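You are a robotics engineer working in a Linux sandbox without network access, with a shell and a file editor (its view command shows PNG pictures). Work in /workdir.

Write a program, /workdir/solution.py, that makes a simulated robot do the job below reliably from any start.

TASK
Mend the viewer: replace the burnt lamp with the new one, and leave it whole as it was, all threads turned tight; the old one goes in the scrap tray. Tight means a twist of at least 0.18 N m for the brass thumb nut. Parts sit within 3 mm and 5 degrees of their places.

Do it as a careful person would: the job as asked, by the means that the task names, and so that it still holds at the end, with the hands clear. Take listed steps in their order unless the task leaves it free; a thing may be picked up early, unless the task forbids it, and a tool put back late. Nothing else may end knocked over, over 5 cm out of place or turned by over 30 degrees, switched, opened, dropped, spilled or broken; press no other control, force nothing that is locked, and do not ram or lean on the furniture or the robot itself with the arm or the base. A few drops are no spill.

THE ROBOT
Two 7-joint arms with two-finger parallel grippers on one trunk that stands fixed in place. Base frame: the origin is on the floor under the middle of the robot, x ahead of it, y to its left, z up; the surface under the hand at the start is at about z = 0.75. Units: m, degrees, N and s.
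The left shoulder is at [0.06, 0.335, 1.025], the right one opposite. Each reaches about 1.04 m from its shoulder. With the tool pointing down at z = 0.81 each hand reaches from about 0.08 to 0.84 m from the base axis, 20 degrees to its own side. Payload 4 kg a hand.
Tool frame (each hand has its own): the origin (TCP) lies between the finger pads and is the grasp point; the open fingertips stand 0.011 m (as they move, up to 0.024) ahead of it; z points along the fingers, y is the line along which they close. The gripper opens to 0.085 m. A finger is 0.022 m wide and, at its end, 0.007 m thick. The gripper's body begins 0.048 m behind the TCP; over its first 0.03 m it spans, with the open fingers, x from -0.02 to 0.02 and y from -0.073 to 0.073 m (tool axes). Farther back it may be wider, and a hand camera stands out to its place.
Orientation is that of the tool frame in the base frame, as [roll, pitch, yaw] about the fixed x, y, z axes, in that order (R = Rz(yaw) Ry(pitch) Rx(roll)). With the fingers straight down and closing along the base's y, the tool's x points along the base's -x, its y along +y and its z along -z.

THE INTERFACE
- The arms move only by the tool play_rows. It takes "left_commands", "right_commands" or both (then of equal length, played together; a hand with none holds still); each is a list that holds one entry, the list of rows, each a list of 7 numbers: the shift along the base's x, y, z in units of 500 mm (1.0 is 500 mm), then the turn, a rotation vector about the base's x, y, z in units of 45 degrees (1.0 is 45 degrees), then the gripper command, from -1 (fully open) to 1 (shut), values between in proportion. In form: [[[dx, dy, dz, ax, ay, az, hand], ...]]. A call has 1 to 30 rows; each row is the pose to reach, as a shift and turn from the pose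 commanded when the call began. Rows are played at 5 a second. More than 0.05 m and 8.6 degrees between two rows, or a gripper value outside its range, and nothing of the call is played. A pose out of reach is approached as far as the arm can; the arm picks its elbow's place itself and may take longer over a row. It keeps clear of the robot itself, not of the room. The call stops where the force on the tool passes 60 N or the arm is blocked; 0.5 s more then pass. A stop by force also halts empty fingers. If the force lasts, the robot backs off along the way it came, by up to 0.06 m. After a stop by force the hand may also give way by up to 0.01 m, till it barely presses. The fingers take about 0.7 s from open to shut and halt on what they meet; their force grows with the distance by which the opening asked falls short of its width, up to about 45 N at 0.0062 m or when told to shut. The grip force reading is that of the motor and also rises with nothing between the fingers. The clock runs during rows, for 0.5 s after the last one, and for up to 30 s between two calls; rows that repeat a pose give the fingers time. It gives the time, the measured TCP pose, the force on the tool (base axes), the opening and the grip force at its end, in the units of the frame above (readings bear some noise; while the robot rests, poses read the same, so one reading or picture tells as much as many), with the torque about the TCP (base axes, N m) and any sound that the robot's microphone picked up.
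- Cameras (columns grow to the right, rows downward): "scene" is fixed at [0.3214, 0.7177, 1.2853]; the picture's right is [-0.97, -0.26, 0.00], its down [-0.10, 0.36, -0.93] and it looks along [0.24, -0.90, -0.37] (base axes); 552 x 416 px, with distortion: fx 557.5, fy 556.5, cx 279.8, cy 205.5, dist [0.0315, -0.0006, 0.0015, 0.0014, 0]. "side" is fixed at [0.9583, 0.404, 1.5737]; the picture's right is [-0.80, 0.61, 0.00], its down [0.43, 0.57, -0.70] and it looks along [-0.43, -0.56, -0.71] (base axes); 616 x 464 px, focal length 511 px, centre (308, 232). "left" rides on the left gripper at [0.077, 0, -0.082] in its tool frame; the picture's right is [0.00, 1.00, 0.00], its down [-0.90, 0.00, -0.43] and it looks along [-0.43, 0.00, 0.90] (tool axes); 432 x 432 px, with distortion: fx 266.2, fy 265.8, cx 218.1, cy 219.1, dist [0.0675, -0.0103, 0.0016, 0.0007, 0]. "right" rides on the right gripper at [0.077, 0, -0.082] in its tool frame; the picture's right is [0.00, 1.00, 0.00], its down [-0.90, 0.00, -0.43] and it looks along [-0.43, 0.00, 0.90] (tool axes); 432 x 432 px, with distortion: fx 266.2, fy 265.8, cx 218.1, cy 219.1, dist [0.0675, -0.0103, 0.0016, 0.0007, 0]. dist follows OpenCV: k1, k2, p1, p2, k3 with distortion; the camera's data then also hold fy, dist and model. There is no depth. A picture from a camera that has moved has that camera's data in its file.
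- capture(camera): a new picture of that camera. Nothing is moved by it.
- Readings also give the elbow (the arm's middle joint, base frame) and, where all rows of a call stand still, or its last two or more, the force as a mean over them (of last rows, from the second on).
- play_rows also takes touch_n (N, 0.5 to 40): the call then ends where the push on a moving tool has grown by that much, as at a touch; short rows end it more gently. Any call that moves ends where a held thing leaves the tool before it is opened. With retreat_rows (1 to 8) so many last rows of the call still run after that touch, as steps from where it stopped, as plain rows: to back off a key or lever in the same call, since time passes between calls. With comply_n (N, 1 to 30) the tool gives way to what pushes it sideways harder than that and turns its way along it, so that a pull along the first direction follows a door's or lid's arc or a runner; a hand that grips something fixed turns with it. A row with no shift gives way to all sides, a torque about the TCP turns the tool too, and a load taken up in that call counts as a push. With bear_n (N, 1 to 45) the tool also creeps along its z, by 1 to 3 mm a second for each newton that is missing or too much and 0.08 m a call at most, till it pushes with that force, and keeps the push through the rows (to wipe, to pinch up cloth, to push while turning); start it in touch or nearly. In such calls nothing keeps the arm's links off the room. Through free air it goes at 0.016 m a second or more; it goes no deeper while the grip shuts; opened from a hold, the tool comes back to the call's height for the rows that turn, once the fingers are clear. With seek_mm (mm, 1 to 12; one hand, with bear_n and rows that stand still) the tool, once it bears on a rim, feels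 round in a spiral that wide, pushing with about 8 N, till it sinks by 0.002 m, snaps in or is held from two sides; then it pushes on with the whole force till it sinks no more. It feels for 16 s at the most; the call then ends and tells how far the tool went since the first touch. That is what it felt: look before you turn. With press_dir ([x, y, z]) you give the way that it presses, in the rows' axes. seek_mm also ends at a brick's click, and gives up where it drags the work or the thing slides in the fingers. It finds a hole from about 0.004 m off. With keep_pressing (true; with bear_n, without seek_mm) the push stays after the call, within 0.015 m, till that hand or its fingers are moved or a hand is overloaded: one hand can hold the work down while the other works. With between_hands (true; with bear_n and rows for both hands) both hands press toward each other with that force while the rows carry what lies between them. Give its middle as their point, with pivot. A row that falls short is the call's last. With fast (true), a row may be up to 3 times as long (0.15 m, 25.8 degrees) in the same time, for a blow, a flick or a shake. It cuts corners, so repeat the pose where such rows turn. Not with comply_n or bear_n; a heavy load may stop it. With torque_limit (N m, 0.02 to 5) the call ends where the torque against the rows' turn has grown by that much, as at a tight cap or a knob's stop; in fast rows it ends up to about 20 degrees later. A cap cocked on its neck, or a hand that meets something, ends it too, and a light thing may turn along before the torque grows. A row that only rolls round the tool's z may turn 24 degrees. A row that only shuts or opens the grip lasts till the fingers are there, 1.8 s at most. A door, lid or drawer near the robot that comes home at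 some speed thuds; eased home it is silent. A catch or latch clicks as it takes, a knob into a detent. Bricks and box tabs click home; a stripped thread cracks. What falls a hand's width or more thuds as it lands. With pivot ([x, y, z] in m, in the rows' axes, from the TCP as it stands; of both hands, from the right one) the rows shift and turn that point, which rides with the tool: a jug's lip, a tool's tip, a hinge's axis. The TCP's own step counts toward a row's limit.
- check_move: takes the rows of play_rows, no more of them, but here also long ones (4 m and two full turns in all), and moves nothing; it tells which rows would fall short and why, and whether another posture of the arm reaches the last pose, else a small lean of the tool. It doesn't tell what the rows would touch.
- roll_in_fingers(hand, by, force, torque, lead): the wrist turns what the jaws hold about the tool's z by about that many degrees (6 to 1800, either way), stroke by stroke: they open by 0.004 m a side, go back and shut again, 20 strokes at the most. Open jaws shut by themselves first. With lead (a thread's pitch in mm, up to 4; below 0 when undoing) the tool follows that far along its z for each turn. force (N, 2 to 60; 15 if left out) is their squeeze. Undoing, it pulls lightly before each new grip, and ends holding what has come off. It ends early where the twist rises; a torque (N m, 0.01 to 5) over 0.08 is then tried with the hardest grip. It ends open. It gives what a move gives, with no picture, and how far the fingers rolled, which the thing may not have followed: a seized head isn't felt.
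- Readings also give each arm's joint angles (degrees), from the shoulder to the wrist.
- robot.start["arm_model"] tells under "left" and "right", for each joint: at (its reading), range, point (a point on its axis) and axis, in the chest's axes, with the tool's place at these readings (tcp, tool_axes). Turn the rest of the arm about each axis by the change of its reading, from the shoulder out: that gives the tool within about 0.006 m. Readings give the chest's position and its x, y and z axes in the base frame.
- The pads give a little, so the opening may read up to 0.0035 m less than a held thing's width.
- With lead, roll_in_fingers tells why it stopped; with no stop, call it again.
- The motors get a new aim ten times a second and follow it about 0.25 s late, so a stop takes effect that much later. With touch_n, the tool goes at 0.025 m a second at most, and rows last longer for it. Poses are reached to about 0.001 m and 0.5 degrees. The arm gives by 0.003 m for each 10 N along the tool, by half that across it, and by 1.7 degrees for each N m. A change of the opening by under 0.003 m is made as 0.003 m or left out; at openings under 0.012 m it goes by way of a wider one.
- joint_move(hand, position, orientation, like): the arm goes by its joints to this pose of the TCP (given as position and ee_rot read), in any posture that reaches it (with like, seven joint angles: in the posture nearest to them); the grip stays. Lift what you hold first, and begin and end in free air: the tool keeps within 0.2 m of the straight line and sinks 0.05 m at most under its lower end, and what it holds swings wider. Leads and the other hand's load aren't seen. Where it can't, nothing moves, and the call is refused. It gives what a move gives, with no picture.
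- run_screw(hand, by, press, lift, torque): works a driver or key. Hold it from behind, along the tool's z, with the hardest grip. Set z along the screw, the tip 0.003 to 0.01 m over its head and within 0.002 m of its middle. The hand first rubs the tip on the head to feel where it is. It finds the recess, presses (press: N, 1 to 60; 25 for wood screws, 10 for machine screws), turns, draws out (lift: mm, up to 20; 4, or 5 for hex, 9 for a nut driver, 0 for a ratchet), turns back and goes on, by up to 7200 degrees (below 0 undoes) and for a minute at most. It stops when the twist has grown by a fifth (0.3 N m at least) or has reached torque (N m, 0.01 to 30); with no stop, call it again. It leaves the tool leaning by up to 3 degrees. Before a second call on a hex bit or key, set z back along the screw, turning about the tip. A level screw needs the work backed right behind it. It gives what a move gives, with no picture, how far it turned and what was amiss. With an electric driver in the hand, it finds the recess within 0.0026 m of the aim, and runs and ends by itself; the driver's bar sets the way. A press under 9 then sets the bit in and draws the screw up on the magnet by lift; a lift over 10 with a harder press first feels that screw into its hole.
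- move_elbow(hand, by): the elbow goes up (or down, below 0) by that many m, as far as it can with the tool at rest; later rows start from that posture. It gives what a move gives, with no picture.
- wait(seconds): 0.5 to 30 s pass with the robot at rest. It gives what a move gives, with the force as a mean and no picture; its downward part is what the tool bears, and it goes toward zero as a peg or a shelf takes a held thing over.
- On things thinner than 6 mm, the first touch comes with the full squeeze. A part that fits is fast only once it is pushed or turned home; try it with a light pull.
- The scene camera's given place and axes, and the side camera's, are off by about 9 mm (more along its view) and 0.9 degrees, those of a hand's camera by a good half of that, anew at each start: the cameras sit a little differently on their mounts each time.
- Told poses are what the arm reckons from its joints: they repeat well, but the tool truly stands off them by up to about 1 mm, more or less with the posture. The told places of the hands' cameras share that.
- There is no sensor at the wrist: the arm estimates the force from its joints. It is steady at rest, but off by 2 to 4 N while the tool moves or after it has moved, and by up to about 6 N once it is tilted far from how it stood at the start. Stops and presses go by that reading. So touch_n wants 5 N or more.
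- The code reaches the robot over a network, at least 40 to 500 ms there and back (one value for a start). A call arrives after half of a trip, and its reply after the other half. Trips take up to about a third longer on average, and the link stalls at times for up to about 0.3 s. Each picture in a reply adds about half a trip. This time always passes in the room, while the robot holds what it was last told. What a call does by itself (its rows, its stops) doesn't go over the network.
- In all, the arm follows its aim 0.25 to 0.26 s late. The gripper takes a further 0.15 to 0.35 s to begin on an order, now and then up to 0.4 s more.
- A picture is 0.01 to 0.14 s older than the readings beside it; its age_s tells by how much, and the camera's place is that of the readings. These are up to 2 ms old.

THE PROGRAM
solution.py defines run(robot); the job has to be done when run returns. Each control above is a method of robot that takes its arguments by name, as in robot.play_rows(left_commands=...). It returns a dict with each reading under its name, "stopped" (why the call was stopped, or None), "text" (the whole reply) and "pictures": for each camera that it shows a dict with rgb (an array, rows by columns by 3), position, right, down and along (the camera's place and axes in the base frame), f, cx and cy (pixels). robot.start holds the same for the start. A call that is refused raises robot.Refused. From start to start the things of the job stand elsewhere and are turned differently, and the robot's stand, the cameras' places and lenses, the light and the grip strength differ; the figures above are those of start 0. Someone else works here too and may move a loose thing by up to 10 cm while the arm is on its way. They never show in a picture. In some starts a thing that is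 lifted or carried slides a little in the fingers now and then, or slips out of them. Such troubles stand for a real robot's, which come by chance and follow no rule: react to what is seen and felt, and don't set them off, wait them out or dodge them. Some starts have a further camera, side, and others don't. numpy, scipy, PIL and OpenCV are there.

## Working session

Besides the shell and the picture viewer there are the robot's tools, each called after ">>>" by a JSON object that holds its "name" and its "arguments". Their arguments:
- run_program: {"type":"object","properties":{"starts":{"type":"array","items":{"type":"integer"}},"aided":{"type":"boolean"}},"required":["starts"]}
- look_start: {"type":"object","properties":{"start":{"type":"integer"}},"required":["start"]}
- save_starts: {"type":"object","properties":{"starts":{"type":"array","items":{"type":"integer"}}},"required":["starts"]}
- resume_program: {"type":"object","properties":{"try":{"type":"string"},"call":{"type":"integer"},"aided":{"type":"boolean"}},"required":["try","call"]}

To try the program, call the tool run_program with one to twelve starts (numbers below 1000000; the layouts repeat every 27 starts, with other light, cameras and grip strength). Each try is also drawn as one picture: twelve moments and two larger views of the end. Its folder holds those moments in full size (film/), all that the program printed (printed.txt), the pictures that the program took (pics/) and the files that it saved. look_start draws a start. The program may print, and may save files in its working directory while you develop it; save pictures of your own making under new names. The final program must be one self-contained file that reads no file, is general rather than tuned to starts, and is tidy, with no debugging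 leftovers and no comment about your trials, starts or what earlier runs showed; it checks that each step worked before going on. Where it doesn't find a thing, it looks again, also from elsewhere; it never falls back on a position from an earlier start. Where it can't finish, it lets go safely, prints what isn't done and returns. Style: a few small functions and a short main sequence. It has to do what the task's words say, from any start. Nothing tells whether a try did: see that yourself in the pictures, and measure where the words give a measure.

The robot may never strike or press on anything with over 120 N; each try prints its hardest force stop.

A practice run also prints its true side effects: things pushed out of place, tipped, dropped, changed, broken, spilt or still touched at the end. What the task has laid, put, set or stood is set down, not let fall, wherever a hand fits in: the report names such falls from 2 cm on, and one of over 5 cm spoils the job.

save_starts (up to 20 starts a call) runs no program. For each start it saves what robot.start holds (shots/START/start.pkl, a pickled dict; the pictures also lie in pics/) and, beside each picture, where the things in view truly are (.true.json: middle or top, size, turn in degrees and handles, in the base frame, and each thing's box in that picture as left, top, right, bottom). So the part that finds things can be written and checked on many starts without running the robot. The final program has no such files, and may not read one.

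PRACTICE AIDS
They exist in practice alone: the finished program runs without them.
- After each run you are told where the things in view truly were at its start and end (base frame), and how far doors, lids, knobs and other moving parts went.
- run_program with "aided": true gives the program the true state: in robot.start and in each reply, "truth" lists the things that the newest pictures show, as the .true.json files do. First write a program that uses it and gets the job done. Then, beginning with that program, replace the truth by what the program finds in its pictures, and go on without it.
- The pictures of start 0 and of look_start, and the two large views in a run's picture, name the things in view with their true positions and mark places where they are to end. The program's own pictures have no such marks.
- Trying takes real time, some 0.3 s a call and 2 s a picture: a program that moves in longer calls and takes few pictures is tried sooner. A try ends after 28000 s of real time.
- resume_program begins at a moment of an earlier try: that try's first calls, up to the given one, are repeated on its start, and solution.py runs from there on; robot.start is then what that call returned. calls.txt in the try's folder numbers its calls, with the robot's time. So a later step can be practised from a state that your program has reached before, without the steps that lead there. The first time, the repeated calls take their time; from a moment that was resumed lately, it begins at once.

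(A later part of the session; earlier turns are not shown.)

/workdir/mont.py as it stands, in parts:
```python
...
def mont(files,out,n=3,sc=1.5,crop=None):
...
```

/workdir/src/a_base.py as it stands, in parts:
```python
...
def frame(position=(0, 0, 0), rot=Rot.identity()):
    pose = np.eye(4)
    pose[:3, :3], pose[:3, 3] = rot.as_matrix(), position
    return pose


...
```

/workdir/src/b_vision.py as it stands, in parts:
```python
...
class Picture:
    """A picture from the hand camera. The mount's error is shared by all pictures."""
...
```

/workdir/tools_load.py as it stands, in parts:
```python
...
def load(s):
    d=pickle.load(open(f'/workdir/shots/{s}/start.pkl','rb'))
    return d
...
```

```bash
cd /workdir; cat src/c_arm.py src/d_bench.py src/e_job.py src/z_dev.py x_survey.py; cat off.py mont.py
```

```text
# ---------------------------------------------------------------- moving

def tool_turn(yaw, lean):
    """Fingers down; a positive lean takes the wrist away from the camera's side."""
    return Rot.from_euler('yz', [180 + lean, yaw], degrees=True)


def wound(yaw, point):
    """The same yaw within the wrist's one turn, whose middle has the camera on the far side."""
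    bearing = heading(point - SHOULDER)
    return bearing + (yaw - bearing) % 360


def off_middle(yaw, point):
    return abs(yaw - heading(point - SHOULDER) - 180)


def tool_pose(point, yaw, lean, tip):
    """The tool's pose that puts tip at the point, and its tilt toward the shoulder for lack of reach."""
    axis = np.cross(point - SHOULDER, UP)
    axis, turn, tilt = axis / np.linalg.norm(axis), tool_turn(yaw, lean), 0.0
    for _ in range(8):
        rot = Rot.from_rotvec(axis * tilt) * turn
        short = np.linalg.norm(point + rot.apply(WRIST - tip) - SHOULDER) - REACH
        if short < 1e-5:
            break
        tilt += short / 0.36
    return frame(point - rot.apply(tip), rot), np.degrees(tilt)


def turn_between(a, b):
    return Rot.from_matrix(b[:3, :3] @ a[:3, :3].T).as_rotvec(degrees=True)


class Arm:
    """The left arm, steered by a point of the tool (tip), a yaw, a lean and an opening."""

    def __init__(self, robot):
        self.robot, self.tip, self.lean, self.opening = robot, PAD, 0.0, OPEN
        self.least_gap = 0.0
        self.read(robot.start)
        self.follow()

    def read(self, reply):
        self.pose = frame(reply['left_position'], Rot.from_euler('xyz', reply['left_ee_rot'], degrees=True))
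        self.gap = reply['left_finger_gap']

    def follow(self):
        """Take the measured pose as the commanded one, as the robot does after a stop."""
        self.aim, self.point = self.pose, carry(self.pose, self.tip)
        self.yaw = wound(heading(self.pose[:3, 1]) - 90, self.point)

    def steer_by(self, tip):
        self.tip, self.point = tip, carry(self.aim, tip)

    def leg(self, start, step=0.035, turn=8.0, **goal):
        """Evenly spaced states from start to the goal, none farther apart than a row allows."""
        end = {**start, **goal}
        count = 1 + int(max(np.linalg.norm(end['point'] - start['point']) / step, abs(end['yaw'] - start['yaw']) / turn) - 1e-6)
        while True:
            states = [{key: start[key] + (end[key] - start[key]) * k / count for key in start} for k in range(count + 1)]
            poses = [tool_pose(state['point'], state['yaw'], state['lean'], self.tip)[0] for state in states]
            if all(np.linalg.norm(turn_between(a, b)) < turn + 0.05 and np.linalg.norm((b - a)[:3, 3]) < 0.045
                   for a, b in zip(poses, poses[1:])):
                return [({**state, 'opening': end['opening']}, pose) for state, pose in zip(states[1:], poses[1:])]
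            count += 1 + count // 10

    def play(self, legs, **options):
        """Play the legs one after the other. False if the robot stopped short."""
        state = {'point': self.point, 'yaw': self.yaw, 'lean': self.lean, 'opening': self.opening}
        path = []
        if not np.allclose(self.aim, tool_pose(self.point, self.yaw, self.lean, self.tip)[0], atol=0.004):
            legs = [{}, *legs]
        for leg in legs:
            path += self.leg(state, **leg)
            state = path[-1][0]
        for first in range(0, len(path), 30):
            rows, turned = [], np.zeros(3)
            for state, pose in path[first:first + 30]:
                short = turn_between(self.aim, pose)
                long = short * (1 - 360 / (np.linalg.norm(short) + 1e-9))
                turned = min(short, long, key=lambda way: np.linalg.norm(way - turned))
                grip = np.clip(1 - 2 * state['opening'] / OPEN, -1, 1)
                rows.append(np.r_[(pose - self.aim)[:3, 3] / 0.5, turned / 45, grip].tolist())
            reply = self.robot.play_rows(left_commands=[rows], **options)
            self.read(reply)
            self.aim = pose
            self.point, self.yaw, self.lean, self.opening = state.values()
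            note_move(self, reply, legs, options)  #D
            short = bool(reply['stopped']) or 'out of reach' in reply['text']
            if short or 'bear_n' in options:
                self.follow()
            if self.gap < self.least_gap:
                raise Failed('the part slipped out of the fingers')
            if short:
                return False
        return True

    def move(self, *legs):
        if not self.play(legs):
            raise Failed('the arm was stopped')

    def go(self, **goal):
        self.move(goal)

    def rise(self, by, step=0.02):
        self.go(point=self.point + by * UP, step=step)

    def height(self):
        return carry(self.pose, self.tip)[2]


def park_right_arm(robot):
    shift = np.array([0.24, -0.3, 1.2]) - robot.start['right_position']
    shares = np.linspace(0, 1, 7 + int(np.linalg.norm(shift) / 0.04))[1:]
    robot.play_rows(right_commands=[[[*(shift * share / 0.5).tolist(), 0, 0, -0.9 * share, -1] for share in shares.tolist()]])


# ---------------------------------------------------------------- the bench

CELL, CORNER, CELLS = 0.0025, np.array([0.0, -0.65]), (480, 520)


def cells(points):
    return tuple(np.moveaxis(np.clip((points[..., :2] - CORNER) / CELL + 0.5, 0, np.subtract(CELLS, 1)).astype(int), -1, 0))


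def grown(heights, margin):
    width = 2 * int(round(margin / CELL)) + 1
    return cv2.dilate(heights, cv2.getStructuringElement(cv2.MORPH_ELLIPSE, (width, width)))


def draw_heights(heights, thing):
    for solid in thing.solids:
        corners = carry(thing.pose, np.vstack([solid.corners + solid.middle + z * UP for z in (solid.low, solid.high)]))
        layer = np.zeros_like(heights)
        cv2.fillConvexPoly(layer, cv2.convexHull(np.column_stack(cells(corners)[::-1]).astype(np.int32)), float(corners[:, 2].max()))
        np.maximum(heights, layer, out=heights)


def hull(solids):
    """Points on the solids, close enough together to test them against the height map."""
    points = []
    for solid in solids:
        outline = solid.rim(2 + int(max(solid.a, solid.b or 0) / 0.005))[0]
        outline = np.vstack([outline, solid.corners + solid.middle, (outline + solid.middle) / 2])
        points += [outline + z * UP for z in np.linspace(solid.low, solid.high, 2 + int((solid.high - solid.low) / 0.03))]
    return np.vstack(points)


class Bench:
    """What is known of the things on the table and of the free mat between them."""

    def __init__(self):
        self.base, self.tray, self.new_lamp = Thing('base'), Thing('tray'), Thing('new lamp', (0, 0, 0.022))
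        self.burnt_lamp, self.diffuser = Thing('burnt lamp', (0, 0, 0.022)), Thing('diffuser', (0, 0, 0.022))
        self.plate, self.bridge = Thing('plate', (0, 0, 0.058)), Thing('bridge', (0, 0, 0.12))
        self.sleeves = [Thing('sleeve', (x, 0, 0.07)) for x in ENDS]
        self.nuts = [Thing('nut', (x, 0, 0.132)) for x in ENDS]
        self.parts = [self.new_lamp, self.burnt_lamp, self.diffuser, self.plate, *self.sleeves, self.bridge, *self.nuts]
        self.new_lamp.seated = False
        self.mount, self.free = np.eye(4), np.zeros(CELLS, np.float32)

    def things(self, *without):
        return [thing for thing in (self.base, self.tray, *self.parts) if thing.pose is not None and thing not in without]

    def viewer(self):
        return [self.base] + [part for part in self.parts if part.seated]

    def set_viewer(self, pose):
        for thing in self.viewer():
            thing.pose = pose if thing is self.base else pose @ thing.seat

    def note_free(self, pictures):
        """Mark as free what these pictures show of the mat, and the ground under known things."""
        grid = np.stack([*(CORNER[:, None, None] + CELL * np.indices(CELLS)), np.full(CELLS, TABLE)], axis=-1)
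        for picture in pictures:
            mat = cv2.morphologyEx(picture.masks['mat'], cv2.MORPH_OPEN, np.ones((9, 9)))
            self.free[sample(mat, picture.project(grid)) > 0.9] = 1
        covered = np.zeros_like(self.free)
        for thing in self.things():
            draw_heights(covered, thing)
        self.free[grown(covered, 0.015) > 0] = 1

    def heights(self, *without):
        """The height map. Whatever is not free counts as a slope that rises from its outline."""
        inside = cv2.distanceTransform(np.uint8(self.free == 0), cv2.DIST_L2, 3) * CELL
        heights = TABLE + np.where(inside > 0, np.minimum(0.02 + 1.5 * inside, 0.2), 0).astype(np.float32)
        for thing in self.things(*without):
            draw_heights(heights, thing)
        return heights


# ---------------------------------------------------------------- finding things

def resting(thing, place, rot, support=TABLE):
    """The pose of a thing that lies on a level support, turned like this, with its middle over the place."""
    points = rot.apply(hull(thing.solids))
    return frame(at(place - (points.max(axis=0) + points.min(axis=0)) / 2, support - points[:, 2].min()), rot)


LEVEL = (0.004, 0.004, 0, 0, 0, 0.04)


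class Job:
    def __init__(self, robot):
        self.robot, self.arm, self.bench = robot, Arm(robot), Bench()
        self.held, self.grasp = None, None

    def picture(self):
        shot = self.robot.capture(camera='left')['pictures']['left']
        return Picture(shot, self.arm.pose, self.arm.gap, self.bench.mount)

    def overview(self, x=0.54):
        """Pictures of the whole work area from high up."""
        self.arm.go(point=at(self.arm.point, max(self.arm.point[2], 1.04)))
        pictures = []
        for y in sorted((0.22, 0.0, -0.22), reverse=bool(self.arm.point[1] > 0)):
            point = np.array([x, y, 1.08])
            self.arm.go(point=point, yaw=heading(point - SHOULDER) / 2 + 180, lean=12.0, opening=OPEN)
            pictures.append(self.picture())
        return pictures

    def find_viewer(self, pictures):
        bench, best = self.bench, (0, None)
        for place in (place for picture in pictures for place in blobs(picture, 'teal', TABLE + 0.04, 0.0012)):
            for yaw in range(0, 180, 10):
                bench.set_viewer(frame(at(place, TABLE), spin(yaw)))
                best = max(best, (sweep(pictures, bench.viewer(), [], 0.05, 0.005), bench.base.pose), key=lambda pair: pair[0])
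        bench.set_viewer(best[1])
        return refine(pictures, bench.viewer(), [], LEVEL, spans=(8, 5, 3))

# ---------------------------------------------------------------- development only
import pickle, traceback, time
np.set_printoptions(suppress=True,precision=4,linewidth=250)
LOG=open('log.txt','w')
def note(*a): print(*a,file=LOG,flush=True)
def note_move(s,rep,legs,options):
    extra=' | '.join(l for l in rep['text'].split('\n') if not l.startswith(('t:','left_','right_','chest','left joints','right joints')))[:260]
    note('  m t%.1f %s y%.0f l%.1f e%.1f err %s r%s F%s gap %.4f/%.0f J%s %s %s'%(rep['t'],s.point,s.yaw,s.lean,tool_pose(s.point,s.yaw,s.lean,s.tip)[1],np.round((s.pose-s.aim)[:3,3]*1e3,1),np.round(turn_between(s.aim,s.pose),1),np.array(rep['left_force']),s.gap,rep['left_finger_force'],[int(j) for j in rep['left_joint angles']],options or '',extra))
class Recorder:
    def __init__(s,robot):
        s.robot,s.start,s.Refused,s.calls,s.n=robot,robot.start,robot.Refused,[],0; s.keep('start',{},robot.start)
    def keep(s,name,kw,rep):
        r=dict(rep)
        if r.get('pictures'):
            r['pictures']={c:{**p,'rgb':cv2.imencode('.png',p['rgb'])[1].tobytes()} for c,p in r['pictures'].items()}
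            if name=='capture': s.n+=1; note('  pic',s.n-1,'t%.1f'%rep.get('t',0),'call',len(s.calls))
        with open('calls.pkl','ab') as f: pickle.dump((name,kw,r),f)
        s.calls.append(name)
    def __getattr__(s,name):
        def call(**kw):
            rep=getattr(s.robot,name)(**kw); s.keep(name,kw,rep); return rep
        return call
_run=run
def run(robot):
    try: _run(Recorder(robot))
    except Exception: note(traceback.format_exc()); print('CRASH')
def run(robot):
    job=Job(robot); arm=job.arm; park_right_arm(robot)
    pics=job.overview()
    t=[t for t in robot.start['truth'] if t['name']=='viewer base'][0]
    c=np.array(t['centre']); bar=t['yaw']
    ys=sorted(wound(bar+45+90*k,c) for k in range(4)); b=heading(c-SHOULDER); ys=[float(np.clip(y,b+30,b+330)) for y in ys]
    arm.go(point=at(c,0.99),yaw=ys[1],lean=0.0)
    for y in ys[1::-1]+ys[2:]:
        arm.go(yaw=y,turn=23); job.picture()
    arm.go(point=at(c,0.965))
    for y in ys[::-1]:
        arm.go(yaw=y,turn=23); job.picture()
    for y in (bar,bar+90):
        arm.go(yaw=float(np.clip(wound(y,c),b+30,b+330)),turn=23); job.picture()
"""offline helpers"""
import json,cv2,numpy as np,glob,os,re
from mont import mont
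G={}
def loadsrc(names=None):
    src=''.join(open(f).read() for f in sorted(glob.glob('/workdir/src/[a-y]_*.py')))
    exec(compile(src,'src','exec'),G); return G
loadsrc(); globals().update(G)
np.set_printoptions(suppress=True,precision=4,linewidth=200)
NOM=None
def shot(path):
    d=json.load(open(path[:-4]+'.json')); d['rgb']=cv2.imread(path)[...,::-1].copy(); return d
def tool_of(d):
    cam=frame(d['position'],Rot.from_matrix(np.column_stack([d['right'],d['down'],d['along']])))
    a=np.arctan2(0.077,0.16); m=np.column_stack([[0,1,0],[-np.cos(a),0,-np.sin(a)],[-np.sin(a),0,np.cos(a)]])
    return cam@np.linalg.inv(frame([0.077,0,-0.082],Rot.from_matrix(m)))
def pic(path,gap,mount):
    d=shot(path); p=Picture(d,tool_of(d),gap,mount); p.rgb=d['rgb']; return p
def draw(p,group,others=(),sc=2,crop=None,hand=False):
    im=cv2.resize(p.rgb[...,::-1],None,fx=sc,fy=sc,interpolation=cv2.INTER_CUBIC)
    im=(255*(im/255.)**0.75).astype(np.uint8)
    pts,_=p.edges(list(group),list(others)); px=(p.project(pts)+0.5)*sc-0.5
    for q in px: cv2.circle(im,tuple(int(v*16) for v in q),16,(0,0,255),-1,cv2.LINE_AA,4)
    if hand:
        for s in p.hand.solids:
            for q in (p.project(carry(p.hand.pose,s.edges(np.array([1,0,0.]))[0]))+0.5)*sc: cv2.circle(im,tuple(int(v) for v in q),1,(255,0,255),-1)
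    if crop:
        c=px.mean(0).astype(int) if len(px) else np.array(im.shape[:2])//2; im=cv2.getRectSubPix(im,(crop,crop),tuple(map(float,c)))
    return im
def viewer(x,y,yaw,names=('diffuser','plate','sleeve','bridge','nut')):
    b=Thing('base',pose=frame([x,y,TABLE],spin(yaw))); g=[b]
    for n,s in [('burnt lamp',(0,0,.022)),('diffuser',(0,0,.022)),('plate',(0,0,.058)),('sleeve',(.07,0,.07)),('sleeve',(-.07,0,.07)),('bridge',(0,0,.12)),('nut',(.07,0,.132)),('nut',(-.07,0,.132))]:
        if n in names: t=Thing(n,s); t.pose=b.pose@t.seat; g.append(t)
    return g
import sys,cv2,numpy as np,glob
def mont(files,out,n=3,sc=1.5,crop=None):
    ims=[]
    for f in files:
        im=cv2.imread(f) if isinstance(f,str) else f
        if crop: im=im[crop[1]:crop[3],crop[0]:crop[2]]
        im=cv2.resize(im,None,fx=sc,fy=sc,interpolation=cv2.INTER_CUBIC)
        if isinstance(f,str): cv2.putText(im,f.split('/')[-1][:-4],(5,20),0,0.6,(0,255,255),2)
        ims.append(im)
    h=max(i.shape[0] for i in ims); w=max(i.shape[1] for i in ims)
    ims=[cv2.copyMakeBorder(i,0,h-i.shape[0],0,w-i.shape[1],0) for i in ims]
    while len(ims)%n: ims.append(np.zeros_like(ims[0]))
    cv2.imwrite(out,np.vstack([np.hstack(ims[i:i+n]) for i in range(0,len(ims),n)]))
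if __name__=='__main__':
    mont(sys.argv[4:],sys.argv[1],int(sys.argv[2]),float(sys.argv[3]))
```

```bash
cd /workdir; cat tools_load.py; ls shots/0 shots/0/pics; python3 -c "
import json,glob
f=sorted(glob.glob('shots/0/pics/*true.json'))[0]
d=json.load(open(f)); print(json.dumps(d)[:3000])"; grep -n "truth" lib1.py lib2.py | head
```

```text
import pickle, json, glob, numpy as np
def load(s):
    d=pickle.load(open(f'/workdir/shots/{s}/start.pkl','rb'))
    return d
def truth(s):
    out={}
    for f in sorted(glob.glob(f'/workdir/shots/{s}/pics/*.true.json')):
        for t in json.load(open(f))['things']:
            k=(t['name'],tuple(t.get('centre',t.get('top'))))
            t=dict(t); t.pop('box',None)
            out[k]=t
    return list(out.values())
shots/0:
pics
start.pkl

shots/0/pics:
000_left.json
000_left.png
000_left.true.json
000_right.json
000_right.png
000_right.true.json
000_scene.json
000_scene.png
000_scene.true.json
000_side.json
000_side.png
000_side.true.json
{"time_s": 0.0, "things": [{"name": "viewer base", "centre": [0.482, -0.01, 0.821], "size": [0.19, 0.09, 0.141], "yaw": -60.0, "tilt": 0, "foot_top_z": [0.75, 0.891], "box": [27, 114, 187, 240]}, {"name": "lamp", "centre": [0.593, -0.215, 0.763], "size": [0.03, 0.03, 0.026], "yaw": 90.0, "tilt": 0, "foot_top_z": [0.75, 0.776], "box": [-2, 228, 15, 251]}, {"name": "white diffuser", "centre": [0.482, -0.01, 0.79], "size": [0.054, 0.054, 0.036], "yaw": -60.0, "tilt": 0, "foot_top_z": [0.772, 0.808], "box": [91, 160, 110, 177]}, {"name": "stage plate", "centre": [0.482, -0.01, 0.814], "size": [0.17, 0.05, 0.012], "yaw": -60.0, "tilt": 0, "foot_top_z": [0.808, 0.82], "box": [42, 136, 169, 207]}, {"name": "camera bridge", "centre": [0.482, -0.01, 0.901], "size": [0.17, 0.036, 0.062], "yaw": -60.0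, "tilt": 0, "foot_top_z": [0.87, 0.932], "box": [14, 151, 156, 251]}, {"name": "black spacer sleeve", "centre": [0.447, 0.05, 0.845], "size": [0.02, 0.02, 0.05], "yaw": -60.0, "tilt": 0, "foot_top_z": [0.82, 0.87], "box": [140, 155, 155, 171]}, {"name": "black spacer sleeve", "centre": [0.517, -0.071, 0.845], "size": [0.02, 0.02, 0.05], "yaw": -60.0, "tilt": 0, "foot_top_z": [0.82, 0.87]}, {"name": "brass thumb nut", "centre": [0.447, 0.05, 0.889], "size": [0.03, 0.03, 0.015], "yaw": -60.0, "tilt": 0, "foot_top_z": [0.882, 0.897], "box": [113, 163, 145, 194]}, {"name": "brass thumb nut", "centre": [0.517, -0.071, 0.889], "size": [0.03, 0.03, 0.015], "yaw": -60.0, "tilt": 0, "foot_top_z": [0.882, 0.897], "box": [13, 225, 47, 252]}, {"name": "scrap tray", "top": [0.73, -0.007, 0.753], "size": [0.084, 0.064], "yaw": -44.0}]}
lib1.py:56:        if 'truth' in rep: log('   truth',' '.join('%s%s y%d t%d;'%(t['name'].split()[-1],t['centre'],t['yaw'],t['tilt']) for t in rep['truth'] if 'centre' in t and (names is None and t['name'].split()[-1] not in ('cup','tray','leaflet','roller') or names and t['name'].split()[-1] in names)))
lib1.py:58:def thing(rep,name): return [t for t in rep['truth'] if t['name'].endswith(name)]
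lib2.py:7:def thing(rep,name): return [t for t in rep['truth'] if t['name'].endswith(name)]
lib2.py:9:    if 'truth' in rep: log('   truth',' '.join('%s%s y%d t%d;'%(t['name'].split()[-1],t['centre'],t['yaw'],t['tilt']) for t in rep['truth'] if 'centre' in t and (t['name'].split()[-1] in names if names else t['name'].split()[-1] not in ('cup','leaflet','roller'))))
```

>>> {"name": "run_program", "arguments": {"starts": [27,29,31,32,34,37,40,42,45,48,51,53], "aided": true}}

```text
start 27: the program ran to its end; ended at 42 s after 30 calls; force stops 0; side effects: none; picture: runs/012_start27/film.png
truly, at the start (base frame, m): viewer base middle [0.482, -0.01, 0.821], turned -60.0 degrees; lamp middle [0.593, -0.215, 0.763], turned 90.0 degrees; white diffuser middle [0.482, -0.01, 0.79], turned -60.0 degrees; stage plate middle [0.482, -0.01, 0.814], turned -60.0 degrees; camera bridge middle [0.482, -0.01, 0.901], turned -60.0 degrees; black spacer sleeve middle [0.447, 0.05, 0.845], turned -60.0 degrees; black spacer sleeve middle [0.517, -0.071, 0.845], turned -60.0 degrees; brass thumb nut middle [0.447, 0.05, 0.889], turned -60.0 degrees; brass thumb nut middle [0.517, -0.071, 0.889], turned -60.0 degrees; scrap tray top [0.73, -0.007, 0.753], turned -44.0 degrees
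truly, at the end (base frame, m): viewer base middle [0.482, -0.01, 0.821], turned -60.0 degrees; lamp middle [0.593, -0.215, 0.763], turned 90.0 degrees; white diffuser middle [0.482, -0.01, 0.79], turned -60.0 degrees; stage plate middle [0.482, -0.01, 0.814], turned -60.0 degrees; camera bridge middle [0.482, -0.01, 0.901], turned -60.0 degrees; black spacer sleeve middle [0.447, 0.05, 0.845], turned -60.0 degrees; black spacer sleeve middle [0.517, -0.071, 0.845], turned -60.0 degrees; brass thumb nut middle [0.447, 0.05, 0.889], turned -60.0 degrees; brass thumb nut middle [0.517, -0.071, 0.889], turned -60.0 degrees; scrap tray top [0.73, -0.007, 0.753], turned -44.0 degrees; scrap tray middle [0.73, -0.007, 0.77], turned 136.0 degrees

start 29: the program ran to its end; ended at 45 s after 30 calls; force stops 0; side effects: none; picture: runs/012_start29/film.png
truly, at the start (base frame, m): viewer base middle [0.642, 0.112, 0.821], turned -43.0 degrees; lamp middle [0.671, -0.107, 0.763], turned -168.0 degrees; white diffuser middle [0.642, 0.112, 0.79], turned -43.0 degrees; stage plate middle [0.642, 0.112, 0.814], turned -43.0 degrees; camera bridge middle [0.642, 0.112, 0.901], turned -43.0 degrees; black spacer sleeve middle [0.59, 0.16, 0.845], turned -43.0 degrees; black spacer sleeve middle [0.693, 0.064, 0.845], turned -43.0 degrees; brass thumb nut middle [0.59, 0.16, 0.889], turned -43.0 degrees; brass thumb nut middle [0.693, 0.064, 0.889], turned -43.0 degrees; scrap tray top [0.57, -0.215, 0.753], turned 90.0 degrees
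truly, at the end (base frame, m): viewer base middle [0.642, 0.112, 0.821], turned -43.0 degrees; lamp middle [0.671, -0.107, 0.763], turned -168.0 degrees; white diffuser middle [0.642, 0.112, 0.79], turned -43.0 degrees; stage plate middle [0.642, 0.112, 0.814], turned -43.0 degrees; camera bridge middle [0.642, 0.112, 0.901], turned -43.0 degrees; black spacer sleeve middle [0.59, 0.16, 0.845], turned -43.0 degrees; black spacer sleeve middle [0.693, 0.064, 0.845], turned -43.0 degrees; brass thumb nut middle [0.59, 0.16, 0.889], turned -43.0 degrees; brass thumb nut middle [0.693, 0.064, 0.889], turned -43.0 degrees; scrap tray top [0.57, -0.215, 0.753], turned 90.0 degrees; leaflet middle [0.918, -0.069, 0.883], turned -77.0 degrees; scrap tray middle [0.57, -0.215, 0.77], turned -90.0 degrees; yellow catch cup middle [0.655, 0.485, 0.771], turned -90.0 degrees; green catch cup middle [0.565, 0.485, 0.771], turned -90.0 degrees; red catch cup middle [0.745, 0.485, 0.771], turned -90.0 degrees

start 31: the program ran to its end; ended at 37 s after 30 calls; force stops 0; side effects: none; picture: runs/012_start31/film.png
truly, at the start (base frame, m): viewer base middle [0.664, -0.02, 0.821], turned -171.0 degrees; lamp middle [0.76, 0.163, 0.763], turned 111.0 degrees; white diffuser middle [0.664, -0.02, 0.79], turned -171.0 degrees; stage plate middle [0.664, -0.02, 0.814], turned -171.0 degrees; camera bridge middle [0.664, -0.02, 0.901], turned -171.0 degrees; black spacer sleeve middle [0.733, -0.01, 0.845], turned -171.0 degrees; black spacer sleeve middle [0.594, -0.031, 0.845], turned -171.0 degrees; brass thumb nut middle [0.733, -0.01, 0.889], turned -171.0 degrees; brass thumb nut middle [0.594, -0.031, 0.889], turned -171.0 degrees; scrap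 tray top [0.57, -0.265, 0.753], turned 90.0 degrees; scrap tray middle [0.57, -0.265, 0.77], turned -90.0 degrees
truly, at the end (base frame, m): viewer base middle [0.664, -0.02, 0.821], turned -171.0 degrees; lamp middle [0.76, 0.163, 0.763], turned 111.0 degrees; white diffuser middle [0.664, -0.02, 0.79], turned -171.0 degrees; stage plate middle [0.664, -0.02, 0.814], turned -171.0 degrees; camera bridge middle [0.664, -0.02, 0.901], turned -171.0 degrees; black spacer sleeve middle [0.733, -0.01, 0.845], turned -171.0 degrees; black spacer sleeve middle [0.594, -0.031, 0.845], turned -171.0 degrees; brass thumb nut middle [0.733, -0.01, 0.889], turned -171.0 degrees; brass thumb nut middle [0.594, -0.031, 0.889], turned -171.0 degrees; scrap tray top [0.57, -0.265, 0.753], turned 90.0 degrees; leaflet middle [0.931, 0.053, 0.883], turned -87.0 degrees; scrap tray middle [0.57, -0.265, 0.77], turned -90.0 degrees

start 32: the program ran to its end; ended at 45 s after 30 calls; force stops 0; side effects: none; picture: runs/012_start32/film.png
truly, at the start (base frame, m): viewer base middle [0.672, -0.025, 0.821], turned -109.0 degrees; lamp middle [0.548, -0.014, 0.763], turned -68.0 degrees; white diffuser middle [0.672, -0.025, 0.79], turned -109.0 degrees; stage plate middle [0.672, -0.025, 0.814], turned -109.0 degrees; camera bridge middle [0.672, -0.025, 0.901], turned -109.0 degrees; black spacer sleeve middle [0.695, 0.042, 0.845], turned -109.0 degrees; black spacer sleeve middle [0.65, -0.091, 0.845], turned -109.0 degrees; brass thumb nut middle [0.695, 0.042, 0.889], turned -109.0 degrees; brass thumb nut middle [0.65, -0.091, 0.889], turned -109.0 degrees; scrap tray top [0.523, -0.156, 0.753], turned -87.0 degrees; green catch cup middle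 [0.515, 0.435, 0.771], turned -90.0 degrees; yellow catch cup middle [0.605, 0.435, 0.771], turned -90.0 degrees
truly, at the end (base frame, m): viewer base middle [0.672, -0.025, 0.821], turned -109.0 degrees; lamp middle [0.548, -0.014, 0.763], turned -68.0 degrees; white diffuser middle [0.672, -0.025, 0.79], turned -109.0 degrees; stage plate middle [0.672, -0.025, 0.814], turned -109.0 degrees; camera bridge middle [0.672, -0.025, 0.901], turned -109.0 degrees; black spacer sleeve middle [0.695, 0.042, 0.845], turned -109.0 degrees; black spacer sleeve middle [0.65, -0.091, 0.845], turned -109.0 degrees; brass thumb nut middle [0.695, 0.042, 0.889], turned -109.0 degrees; brass thumb nut middle [0.65, -0.091, 0.889], turned -109.0 degrees; scrap tray top [0.523, -0.156, 0.753], turned -87.0 degrees; leaflet middle [0.864, -0.093, 0.883], turned -88.0 degrees; scrap tray middle [0.523, -0.156, 0.77], turned 93.0 degrees

start 34: the program ran to its end; ended at 41 s after 30 calls; force stops 0; side effects: none; picture: runs/012_start34/film.png
truly, at the start (base frame, m): viewer base middle [0.552, 0.067, 0.821], turned -81.0 degrees; lamp middle [0.741, 0.07, 0.763], turned 169.0 degrees; white diffuser middle [0.552, 0.067, 0.79], turned -81.0 degrees; stage plate middle [0.552, 0.067, 0.814], turned -81.0 degrees; camera bridge middle [0.552, 0.067, 0.901], turned -81.0 degrees; black spacer sleeve middle [0.541, 0.136, 0.845], turned -81.0 degrees; black spacer sleeve middle [0.564, -0.002, 0.845], turned -81.0 degrees; brass thumb nut middle [0.541, 0.136, 0.889], turned -81.0 degrees; brass thumb nut middle [0.564, -0.002, 0.889], turned -81.0 degrees; scrap tray top [0.52, -0.215, 0.753], turned 90.0 degrees
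truly, at the end (base frame, m): viewer base middle [0.552, 0.067, 0.821], turned -81.0 degrees; lamp middle [0.741, 0.07, 0.763], turned 169.0 degrees; white diffuser middle [0.552, 0.067, 0.79], turned -81.0 degrees; stage plate middle [0.552, 0.067, 0.814], turned -81.0 degrees; camera bridge middle [0.552, 0.067, 0.901], turned -81.0 degrees; black spacer sleeve middle [0.541, 0.136, 0.845], turned -81.0 degrees; black spacer sleeve middle [0.564, -0.002, 0.845], turned -81.0 degrees; brass thumb nut middle [0.541, 0.136, 0.889], turned -81.0 degrees; brass thumb nut middle [0.564, -0.002, 0.889], turned -81.0 degrees; scrap tray top [0.52, -0.215, 0.753], turned 90.0 degrees; scrap tray middle [0.52, -0.215, 0.77], turned -90.0 degrees; leaflet middle [0.892, 0.104, 0.883], turned -93.0 degrees

start 37: the program ran to its end; ended at 40 s after 30 calls; force stops 0; side effects: none; picture: runs/012_start37/film.png
truly, at the start (base frame, m): viewer base middle [0.525, 0.071, 0.821], turned -100.0 degrees; lamp middle [0.562, -0.086, 0.763], turned 131.0 degrees; white diffuser middle [0.525, 0.071, 0.79], turned -100.0 degrees; stage plate middle [0.525, 0.071, 0.814], turned -100.0 degrees; camera bridge middle [0.525, 0.071, 0.901], turned -100.0 degrees; black spacer sleeve middle [0.537, 0.139, 0.845], turned -100.0 degrees; black spacer sleeve middle [0.512, 0.002, 0.845], turned -100.0 degrees; brass thumb nut middle [0.537, 0.139, 0.889], turned -100.0 degrees; brass thumb nut middle [0.512, 0.002, 0.889], turned -100.0 degrees; scrap tray top [0.52, -0.265, 0.753], turned 90.0 degrees; scrap tray middle [0.52, -0.265, 0.77], turned -90.0 degrees
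truly, at the end (base frame, m): viewer base middle [0.525, 0.071, 0.821], turned -100.0 degrees; lamp middle [0.562, -0.086, 0.763], turned 131.0 degrees; white diffuser middle [0.525, 0.071, 0.79], turned -100.0 degrees; stage plate middle [0.525, 0.071, 0.814], turned -100.0 degrees; camera bridge middle [0.525, 0.071, 0.901], turned -100.0 degrees; black spacer sleeve middle [0.537, 0.139, 0.845], turned -100.0 degrees; black spacer sleeve middle [0.512, 0.002, 0.845], turned -100.0 degrees; brass thumb nut middle [0.537, 0.139, 0.889], turned -100.0 degrees; brass thumb nut middle [0.512, 0.002, 0.889], turned -100.0 degrees; scrap tray top [0.52, -0.265, 0.753], turned 90.0 degrees; leaflet middle [0.807, -0.055, 0.883], turned -93.0 degrees; scrap tray middle [0.52, -0.265, 0.77], turned -90.0 degrees; green catch cup middle [0.515, 0.435, 0.771], turned -90.0 degrees; yellow catch cup middle [0.605, 0.435, 0.771], turned -90.0 degrees

start 40: the program ran to its end; ended at 55 s after 30 calls; force stops 0; side effects: none; picture: runs/012_start40/film.png
truly, at the start (base frame, m): viewer base middle [0.635, -0.006, 0.821], turned -58.0 degrees; lamp middle [0.64, 0.168, 0.763], turned 122.0 degrees; white diffuser middle [0.635, -0.006, 0.79], turned -58.0 degrees; stage plate middle [0.635, -0.006, 0.814], turned -58.0 degrees; camera bridge middle [0.635, -0.006, 0.901], turned -58.0 degrees; black spacer sleeve middle [0.598, 0.054, 0.845], turned -58.0 degrees; black spacer sleeve middle [0.672, -0.065, 0.845], turned -58.0 degrees; brass thumb nut middle [0.598, 0.054, 0.889], turned -58.0 degrees; brass thumb nut middle [0.672, -0.065, 0.889], turned -58.0 degrees; scrap tray top [0.57, -0.315, 0.753], turned 90.0 degrees; scrap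 tray middle [0.57, -0.315, 0.77], turned -90.0 degrees
truly, at the end (base frame, m): viewer base middle [0.635, -0.006, 0.821], turned -58.0 degrees; lamp middle [0.64, 0.168, 0.763], turned 122.0 degrees; white diffuser middle [0.635, -0.006, 0.79], turned -58.0 degrees; stage plate middle [0.635, -0.006, 0.814], turned -58.0 degrees; camera bridge middle [0.635, -0.006, 0.901], turned -58.0 degrees; black spacer sleeve middle [0.598, 0.054, 0.845], turned -58.0 degrees; black spacer sleeve middle [0.672, -0.065, 0.845], turned -58.0 degrees; brass thumb nut middle [0.598, 0.054, 0.889], turned -58.0 degrees; brass thumb nut middle [0.672, -0.065, 0.889], turned -58.0 degrees; scrap tray top [0.57, -0.315, 0.753], turned 90.0 degrees; leaflet middle [0.859, -0.149, 0.883], turned -94.0 degrees; scrap tray middle [0.57, -0.315, 0.77], turned -90.0 degrees; yellow catch cup middle [0.655, 0.385, 0.771], turned -90.0 degrees; green catch cup middle [0.565, 0.385, 0.771], turned -90.0 degrees

start 42: the program ran to its end; ended at 51 s after 30 calls; force stops 0; side effects: none; picture: runs/012_start42/film.png
truly, at the start (base frame, m): viewer base middle [0.637, 0.2, 0.821], turned -58.0 degrees; lamp middle [0.682, -0.11, 0.763], turned 148.0 degrees; white diffuser middle [0.637, 0.2, 0.79], turned -58.0 degrees; stage plate middle [0.637, 0.2, 0.814], turned -58.0 degrees; camera bridge middle [0.637, 0.2, 0.901], turned -58.0 degrees; black spacer sleeve middle [0.6, 0.259, 0.845], turned -58.0 degrees; black spacer sleeve middle [0.674, 0.14, 0.845], turned -58.0 degrees; brass thumb nut middle [0.6, 0.259, 0.889], turned -58.0 degrees; brass thumb nut middle [0.674, 0.14, 0.889], turned -58.0 degrees; scrap tray top [0.562, -0.006,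 0.753], turned -82.0 degrees
truly, at the end (base frame, m): viewer base middle [0.637, 0.2, 0.821], turned -58.0 degrees; lamp middle [0.682, -0.11, 0.763], turned 148.0 degrees; white diffuser middle [0.637, 0.2, 0.79], turned -58.0 degrees; stage plate middle [0.637, 0.2, 0.814], turned -58.0 degrees; camera bridge middle [0.637, 0.2, 0.901], turned -58.0 degrees; black spacer sleeve middle [0.6, 0.259, 0.845], turned -58.0 degrees; black spacer sleeve middle [0.674, 0.14, 0.845], turned -58.0 degrees; brass thumb nut middle [0.6, 0.259, 0.889], turned -58.0 degrees; brass thumb nut middle [0.674, 0.14, 0.889], turned -58.0 degrees; scrap tray top [0.562, -0.006, 0.753], turned -82.0 degrees; scrap tray middle [0.562, -0.006, 0.77], turned 98.0 degrees; leaflet middle [0.892, 0.05, 0.883], turned -97.0 degrees; yellow catch cup middle [0.655, 0.485, 0.771], turned -90.0 degrees; green catch cup middle [0.565, 0.485, 0.771], turned -90.0 degrees; red catch cup middle [0.745, 0.485, 0.771], turned -90.0 degrees; stepped roller middle [0.668, 0.583, 0.773], turned 90.0 degrees

start 45: the program ran to its end; ended at 40 s after 30 calls; force stops 0; side effects: none; picture: runs/012_start45/film.png
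truly, at the start (base frame, m): viewer base middle [0.561, 0.072, 0.821], turned -63.0 degrees; lamp middle [0.712, 0.029, 0.763], turned 94.0 degrees; white diffuser middle [0.561, 0.072, 0.79], turned -63.0 degrees; stage plate middle [0.561, 0.072, 0.814], turned -63.0 degrees; camera bridge middle [0.561, 0.072, 0.901], turned -63.0 degrees; black spacer sleeve middle [0.529, 0.135, 0.845], turned -63.0 degrees; black spacer sleeve middle [0.592, 0.01, 0.845], turned -63.0 degrees; brass thumb nut middle [0.529, 0.135, 0.889], turned -63.0 degrees; brass thumb nut middle [0.592, 0.01, 0.889], turned -63.0 degrees; scrap tray top [0.67, -0.215, 0.753], turned 90.0 degrees
truly, at the end (base frame, m): viewer base middle [0.561, 0.072, 0.821], turned -63.0 degrees; lamp middle [0.712, 0.029, 0.763], turned 94.0 degrees; white diffuser middle [0.561, 0.072, 0.79], turned -63.0 degrees; stage plate middle [0.561, 0.072, 0.814], turned -63.0 degrees; camera bridge middle [0.561, 0.072, 0.901], turned -63.0 degrees; black spacer sleeve middle [0.529, 0.135, 0.845], turned -63.0 degrees; black spacer sleeve middle [0.592, 0.01, 0.845], turned -63.0 degrees; brass thumb nut middle [0.529, 0.135, 0.889], turned -63.0 degrees; brass thumb nut middle [0.592, 0.01, 0.889], turned -63.0 degrees; scrap tray top [0.67, -0.215, 0.753], turned 90.0 degrees; scrap tray middle [0.67, -0.215, 0.77], turned -90.0 degrees; leaflet middle [0.95, -0.046, 0.883], turned -81.0 degrees

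start 48: the program ran to its end; ended at 56 s after 30 calls; force stops 0; side effects: none; picture: runs/012_start48/film.png
truly, at the start (base frame, m): viewer base middle [0.697, 0.115, 0.821], turned -91.0 degrees; lamp middle [0.511, 0.065, 0.763], turned 178.0 degrees; white diffuser middle [0.697, 0.115, 0.79], turned -91.0 degrees; stage plate middle [0.697, 0.115, 0.814], turned -91.0 degrees; camera bridge middle [0.697, 0.115, 0.901], turned -91.0 degrees; black spacer sleeve middle [0.699, 0.185, 0.845], turned -91.0 degrees; black spacer sleeve middle [0.696, 0.045, 0.845], turned -91.0 degrees; brass thumb nut middle [0.699, 0.185, 0.889], turned -91.0 degrees; brass thumb nut middle [0.696, 0.045, 0.889], turned -91.0 degrees; scrap tray top [0.57, -0.215, 0.753], turned 90.0 degrees
truly, at the end (base frame, m): viewer base middle [0.697, 0.115, 0.821], turned -91.0 degrees; lamp middle [0.511, 0.065, 0.763], turned 178.0 degrees; white diffuser middle [0.697, 0.115, 0.79], turned -91.0 degrees; stage plate middle [0.697, 0.115, 0.814], turned -91.0 degrees; camera bridge middle [0.697, 0.115, 0.901], turned -91.0 degrees; black spacer sleeve middle [0.699, 0.185, 0.845], turned -91.0 degrees; black spacer sleeve middle [0.696, 0.045, 0.845], turned -91.0 degrees; brass thumb nut middle [0.699, 0.185, 0.889], turned -91.0 degrees; brass thumb nut middle [0.696, 0.045, 0.889], turned -91.0 degrees; scrap tray top [0.57, -0.215, 0.753], turned 90.0 degrees; leaflet middle [0.958, 0.111, 0.883], turned -85.0 degrees; scrap tray middle [0.57, -0.215, 0.77], turned -90.0 degrees; yellow catch cup middle [0.655, 0.485, 0.771], turned -90.0 degrees; red catch cup middle [0.745, 0.485, 0.771], turned -90.0 degrees; green catch cup middle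 [0.565, 0.485, 0.771], turned -90.0 degrees

start 51: the program ran to its end; ended at 43 s after 30 calls; force stops 0; side effects: none; picture: runs/012_start51/film.png
truly, at the start (base frame, m): viewer base middle [0.693, 0.141, 0.821], turned -64.0 degrees; lamp middle [0.54, 0.029, 0.763], turned -12.0 degrees; white diffuser middle [0.693, 0.141, 0.79], turned -64.0 degrees; stage plate middle [0.693, 0.141, 0.814], turned -64.0 degrees; camera bridge middle [0.693, 0.141, 0.901], turned -64.0 degrees; black spacer sleeve middle [0.662, 0.204, 0.845], turned -64.0 degrees; black spacer sleeve middle [0.724, 0.079, 0.845], turned -64.0 degrees; brass thumb nut middle [0.662, 0.204, 0.889], turned -64.0 degrees; brass thumb nut middle [0.724, 0.079, 0.889], turned -64.0 degrees; scrap tray top [0.567, -0.101, 0.753], turned 47.0 degrees; scrap tray middle [0.567, -0.101, 0.77], turned -133.0 degrees
truly, at the end (base frame, m): viewer base middle [0.693, 0.141, 0.821], turned -64.0 degrees; lamp middle [0.54, 0.029, 0.763], turned -12.0 degrees; white diffuser middle [0.693, 0.141, 0.79], turned -64.0 degrees; stage plate middle [0.693, 0.141, 0.814], turned -64.0 degrees; camera bridge middle [0.693, 0.141, 0.901], turned -64.0 degrees; black spacer sleeve middle [0.662, 0.204, 0.845], turned -64.0 degrees; black spacer sleeve middle [0.724, 0.079, 0.845], turned -64.0 degrees; brass thumb nut middle [0.662, 0.204, 0.889], turned -64.0 degrees; brass thumb nut middle [0.724, 0.079, 0.889], turned -64.0 degrees; scrap tray top [0.567, -0.101, 0.753], turned 47.0 degrees; leaflet middle [0.917, -0.052, 0.883], turned -84.0 degrees; scrap tray middle [0.567, -0.101, 0.77], turned -133.0 degrees; yellow catch cup middle [0.655, 0.485, 0.771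], turned -90.0 degrees; red catch cup middle [0.745, 0.485, 0.771], turned -90.0 degrees

start 53: the program ran to its end; ended at 41 s after 30 calls; force stops 0; side effects: none; picture: runs/012_start53/film.png
truly, at the start (base frame, m): viewer base middle [0.598, -0.059, 0.821], turned -90.0 degrees; lamp middle [0.417, 0.044, 0.763], turned 65.0 degrees; white diffuser middle [0.598, -0.059, 0.79], turned -90.0 degrees; stage plate middle [0.598, -0.059, 0.814], turned -90.0 degrees; camera bridge middle [0.598, -0.059, 0.901], turned -90.0 degrees; black spacer sleeve middle [0.599, 0.011, 0.845], turned -90.0 degrees; black spacer sleeve middle [0.598, -0.129, 0.845], turned -90.0 degrees; brass thumb nut middle [0.599, 0.011, 0.889], turned -90.0 degrees; brass thumb nut middle [0.598, -0.129, 0.889], turned -90.0 degrees; scrap tray top [0.52, -0.265, 0.753], turned 90.0 degrees; scrap tray middle [0.52, -0.265, 0.77], turned -90.0 degrees
truly, at the end (base frame, m): viewer base middle [0.598, -0.059, 0.821], turned -90.0 degrees; lamp middle [0.417, 0.044, 0.763], turned 65.0 degrees; white diffuser middle [0.598, -0.059, 0.79], turned -90.0 degrees; stage plate middle [0.598, -0.059, 0.814], turned -90.0 degrees; camera bridge middle [0.598, -0.059, 0.901], turned -90.0 degrees; black spacer sleeve middle [0.599, 0.011, 0.845], turned -90.0 degrees; black spacer sleeve middle [0.598, -0.129, 0.845], turned -90.0 degrees; brass thumb nut middle [0.599, 0.011, 0.889], turned -90.0 degrees; brass thumb nut middle [0.598, -0.129, 0.889], turned -90.0 degrees; scrap tray top [0.52, -0.265, 0.753], turned 90.0 degrees; leaflet middle [0.816, -0.144, 0.883], turned -78.0 degrees; scrap tray middle [0.52, -0.265, 0.77], turned -90.0 degrees
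```

```bash
cd /workdir; cat >> off.py <<'EOF'

import pickle
def calls(folder):
    out=[]
    with open(folder+'/calls.pkl','rb') as f:
        while True:
            try: out.append(pickle.load(f))
            except EOFError: break
    return out
def decode(p):
    p=dict(p); p['rgb']=cv2.imdecode(np.frombuffer(p['rgb'],np.uint8),1); return p
def pose_of(r): return frame(r['left_position'], Rot.from_euler('xyz', r['left_ee_rot'], degrees=True))
def pictures_of(folder,mount,which=None):
    cs=calls(folder); last=cs[0][2]; out=[]; k=0
    for n,kw,r in cs:
        if 'left_position' in r: last=r
        if n=='capture':
            if which is None or k in which:
                s=decode(r['pictures']['left']); p=Picture(s,pose_of(last),last['left_finger_gap'],mount); p.rgb=s['rgb']; p.truth=r.get('truth'); out.append(p)
            k+=1
    return out
def true(truth,name): return [t for t in truth if t['name'].endswith(name)]
EOF
ls runs/012_start27; cat runs/012_start31/log.txt | cut -c1-260; python3 -c "
from off import *
cs=calls('runs/012_start27'); print([k for k in cs[3][2]], cs[3][0]); print([ (n,list(r)) for n,k,r in cs if n=='capture'][0])
ims=[]
for s in (27,31,32,42):
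    ims+= [p.rgb[...,::-1].copy() for p in pictures_of('runs/012_start%d'%s,np.eye(4),[0,1,2])]
mont(ims,'v/a.png',3,1.0)
"
```

```text
calls.pkl
calls.txt
film
film.png
log.txt
pics
printed.txt
solution.py
  m t3.5 [0.3617 0.1033 1.1424] y0 l0.0 e0.0 err [ 0.1  0.7 -0.2] r[-0.1 -0.  -0. ] F[1.3 0.9 0. ] gap 0.0853/0 J[37, 8, 1, 77, 0, 94, 143]  the right upper arm leant on something, up to 14 N | hardest press of base, trunk or arm so far: 54 N | stops so far: 1
  m t8.5 [0.54 0.22 1.08] y173 l12.0 e0.0 err [ 0.4  0.3 -0.6] r[ 0.1 -0.   0.3] F[-0.3  1.6  0.4] gap 0.0853/0 J[36, 16, 31, 81, -8, 72, 1]  the right upper arm leant on something, up to 18 N | hardest press of base, trunk or arm so far: 54 N | stops so far: 
  pic 0 t0.0 call 4
  m t10.5 [0.54 0.   1.08] y163 l12.0 e0.0 err [-0.   0.6 -0.4] r[ 0.3  0.  -0.2] F[0.9 1.  0.1] gap 0.0853/0 J[51, 30, 27, 61, -11, 80, -9]  the right upper arm leant on something, up to 19 N | hardest press of base, trunk or arm so far: 54 N | stops so far: 
  pic 1 t0.0 call 6
  m t12.6 [ 0.54 -0.22  1.08] y155 l12.0 e8.2 err [-0.7  0.8 -1.4] r[0.2 0.2 0. ] F[ 0.2  1.1 -0.5] gap 0.0853/0 J[55, 50, 23, 23, -14, 88, -21]  the right upper arm leant on something, up to 23 N | hardest press of base, trunk or arm so far: 54 N | stops so f
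  pic 2 t0.0 call 8
  m t14.9 [ 0.664 -0.02   0.99 ] y144 l0.0 e6.2 err [-0.4  0.3 -0.5] r[-0.2  0.2 -0. ] F[ 0.5 -0.5  0. ] gap 0.0853/0 J[33, 57, 17, 22, -15, 94, 9]  the right upper arm leant on something, up to 24 N | hardest press of base, trunk or arm so far: 54 N | stops s
  m t15.6 [ 0.664 -0.02   0.99 ] y144 l0.0 e6.2 err [-0.3  0.5 -0.2] r[-0.1  0.1  0.1] F[ 0.7  0.1 -0.4] gap 0.0853/0 J[33, 57, 17, 22, -15, 94, 9]  the right upper arm leant on something, up to 16 N | hardest press of base, trunk or arm so far: 54 N | stops s
  pic 3 t0.0 call 11
  m t17.8 [ 0.664 -0.02   0.99 ] y54 l0.0 e6.2 err [ 0.1  0.6 -0.1] r[-0.2 -0.1 -0. ] F[-0.8  1.  -0.5] gap 0.0853/0 J[25, 58, -24, 22, 21, 94, 91]  the right upper arm leant on something, up to 22 N | hardest press of base, trunk or arm so far: 54 N | stops s
  pic 4 t0.0 call 13
  m t21.5 [ 0.664 -0.02   0.99 ] y234 l0.0 e6.2 err [-0.1  0.8  0.4] r[-0.1  0.1  0.4] F[0.2 2.5 0.2] gap 0.0853/0 J[35, 57, 31, 22, -27, 96, -78]  the right upper arm leant on something, up to 18 N | hardest press of base, trunk or arm so far: 54 N | stops so
  pic 5 t0.0 call 15
  m t23.3 [ 0.664 -0.02   0.99 ] y300 l0.0 e6.2 err [ 0.1  0.5 -0.3] r[-0.1 -0.1 -0. ] F[0.2 1.2 0.5] gap 0.0853/0 J[36, 57, 36, 23, -31, 96, -142]  the right upper arm leant on something, up to 19 N | hardest press of base, trunk or arm so far: 54 N | stops s
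  pic 6 t0.0 call 17
  m t24.4 [ 0.664 -0.02   0.965] y300 l0.0 e4.5 err [-0.3  1.  -0.7] r[-0.1 -0.  -0.2] F[ 1.   1.1 -0.3] gap 0.0853/0 J[36, 60, 38, 23, -34, 96, -141]  the right upper arm leant on something, up to 20 N | hardest press of base, trunk or arm so far: 54 N | stop
  m t25.2 [ 0.664 -0.02   0.965] y300 l0.0 e4.5 err [-0.3  1.1 -0.2] r[-0.1 -0.  -0.2] F[ 1.3  1.6 -0.4] gap 0.0853/0 J[36, 60, 38, 23, -34, 96, -141]  the right upper arm leant on something, up to 19 N | hardest press of base, trunk or arm so far: 54 N | stop
  pic 7 t0.0 call 20
  m t26.8 [ 0.664 -0.02   0.965] y234 l0.0 e4.5 err [ 0.1  0.8 -0.4] r[-0.1 -0.1 -0. ] F[ 0.   0.8 -1. ] gap 0.0853/0 J[28, 59, -5, 22, 4, 93, -85]  the right upper arm leant on something, up to 24 N | hardest press of base, trunk or arm so far: 54 N | stops s
  pic 8 t0.0 call 22
  m t29.8 [ 0.664 -0.02   0.965] y144 l0.0 e4.5 err [-0.1 -0.1 -0.2] r[ 0.  -0.1  0.1] F[0.  2.1 0.3] gap 0.0853/0 J[26, 60, -21, 21, 19, 94, 1]  the right upper arm leant on something, up to 21 N | hardest press of base, trunk or arm so far: 54 N | stops so f
  pic 9 t0.0 call 24
  m t32.1 [ 0.664 -0.02   0.965] y54 l0.0 e4.5 err [-0.3  0.1 -0.3] r[-0.   0.2 -0.1] F[ 1.  -0.2  0.3] gap 0.0853/0 J[25, 61, -32, 20, 29, 96, 89]  the right upper arm leant on something, up to 21 N | hardest press of base, trunk or arm so far: 54 N | stops s
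  pic 10 t0.0 call 26
  m t35.1 [ 0.664 -0.02   0.965] y189 l0.0 e4.5 err [-0.3  0.3 -1. ] r[-0.  -0.2  0.2] F[ 0.1  0.7 -0.2] gap 0.0853/0 J[33, 59, 20, 23, -18, 94, -35]  the right upper arm leant on something, up to 20 N | hardest press of base, trunk or arm so far: 54 N | stops
  pic 11 t0.0 call 28
  m t37.3 [ 0.664 -0.02   0.965] y279 l0.0 e4.5 err [ 0.2  1.  -0.1] r[-0.1  0.1  0.4] F[-0.1  1.9  0.6] gap 0.0853/0 J[35, 59, 32, 22, -28, 95, -123]  the right upper arm leant on something, up to 19 N | hardest press of base, trunk or arm so far: 54 N | stop
  pic 12 t0.0 call 30
['stopped', 'text', 't', 'left_position', 'left_ee_rot', 'left_force', 'left_ft_torque', 'left_finger_gap', 'left_finger_force', 'left_joint angles', 'left_elbow', 'right_position', 'right_ee_rot', 'right_force', 'right_ft_torque', 'right_finger_gap', 'right_finger_force', 'right_joint angles', 'right_elbow', "left joints allow a turn about the tool's z of", 'chest position', 'chest axes', 'truth', 'pictures'] play_rows
('capture', ['stopped', 'text', 'taken', 'truth', 'pictures'])
```

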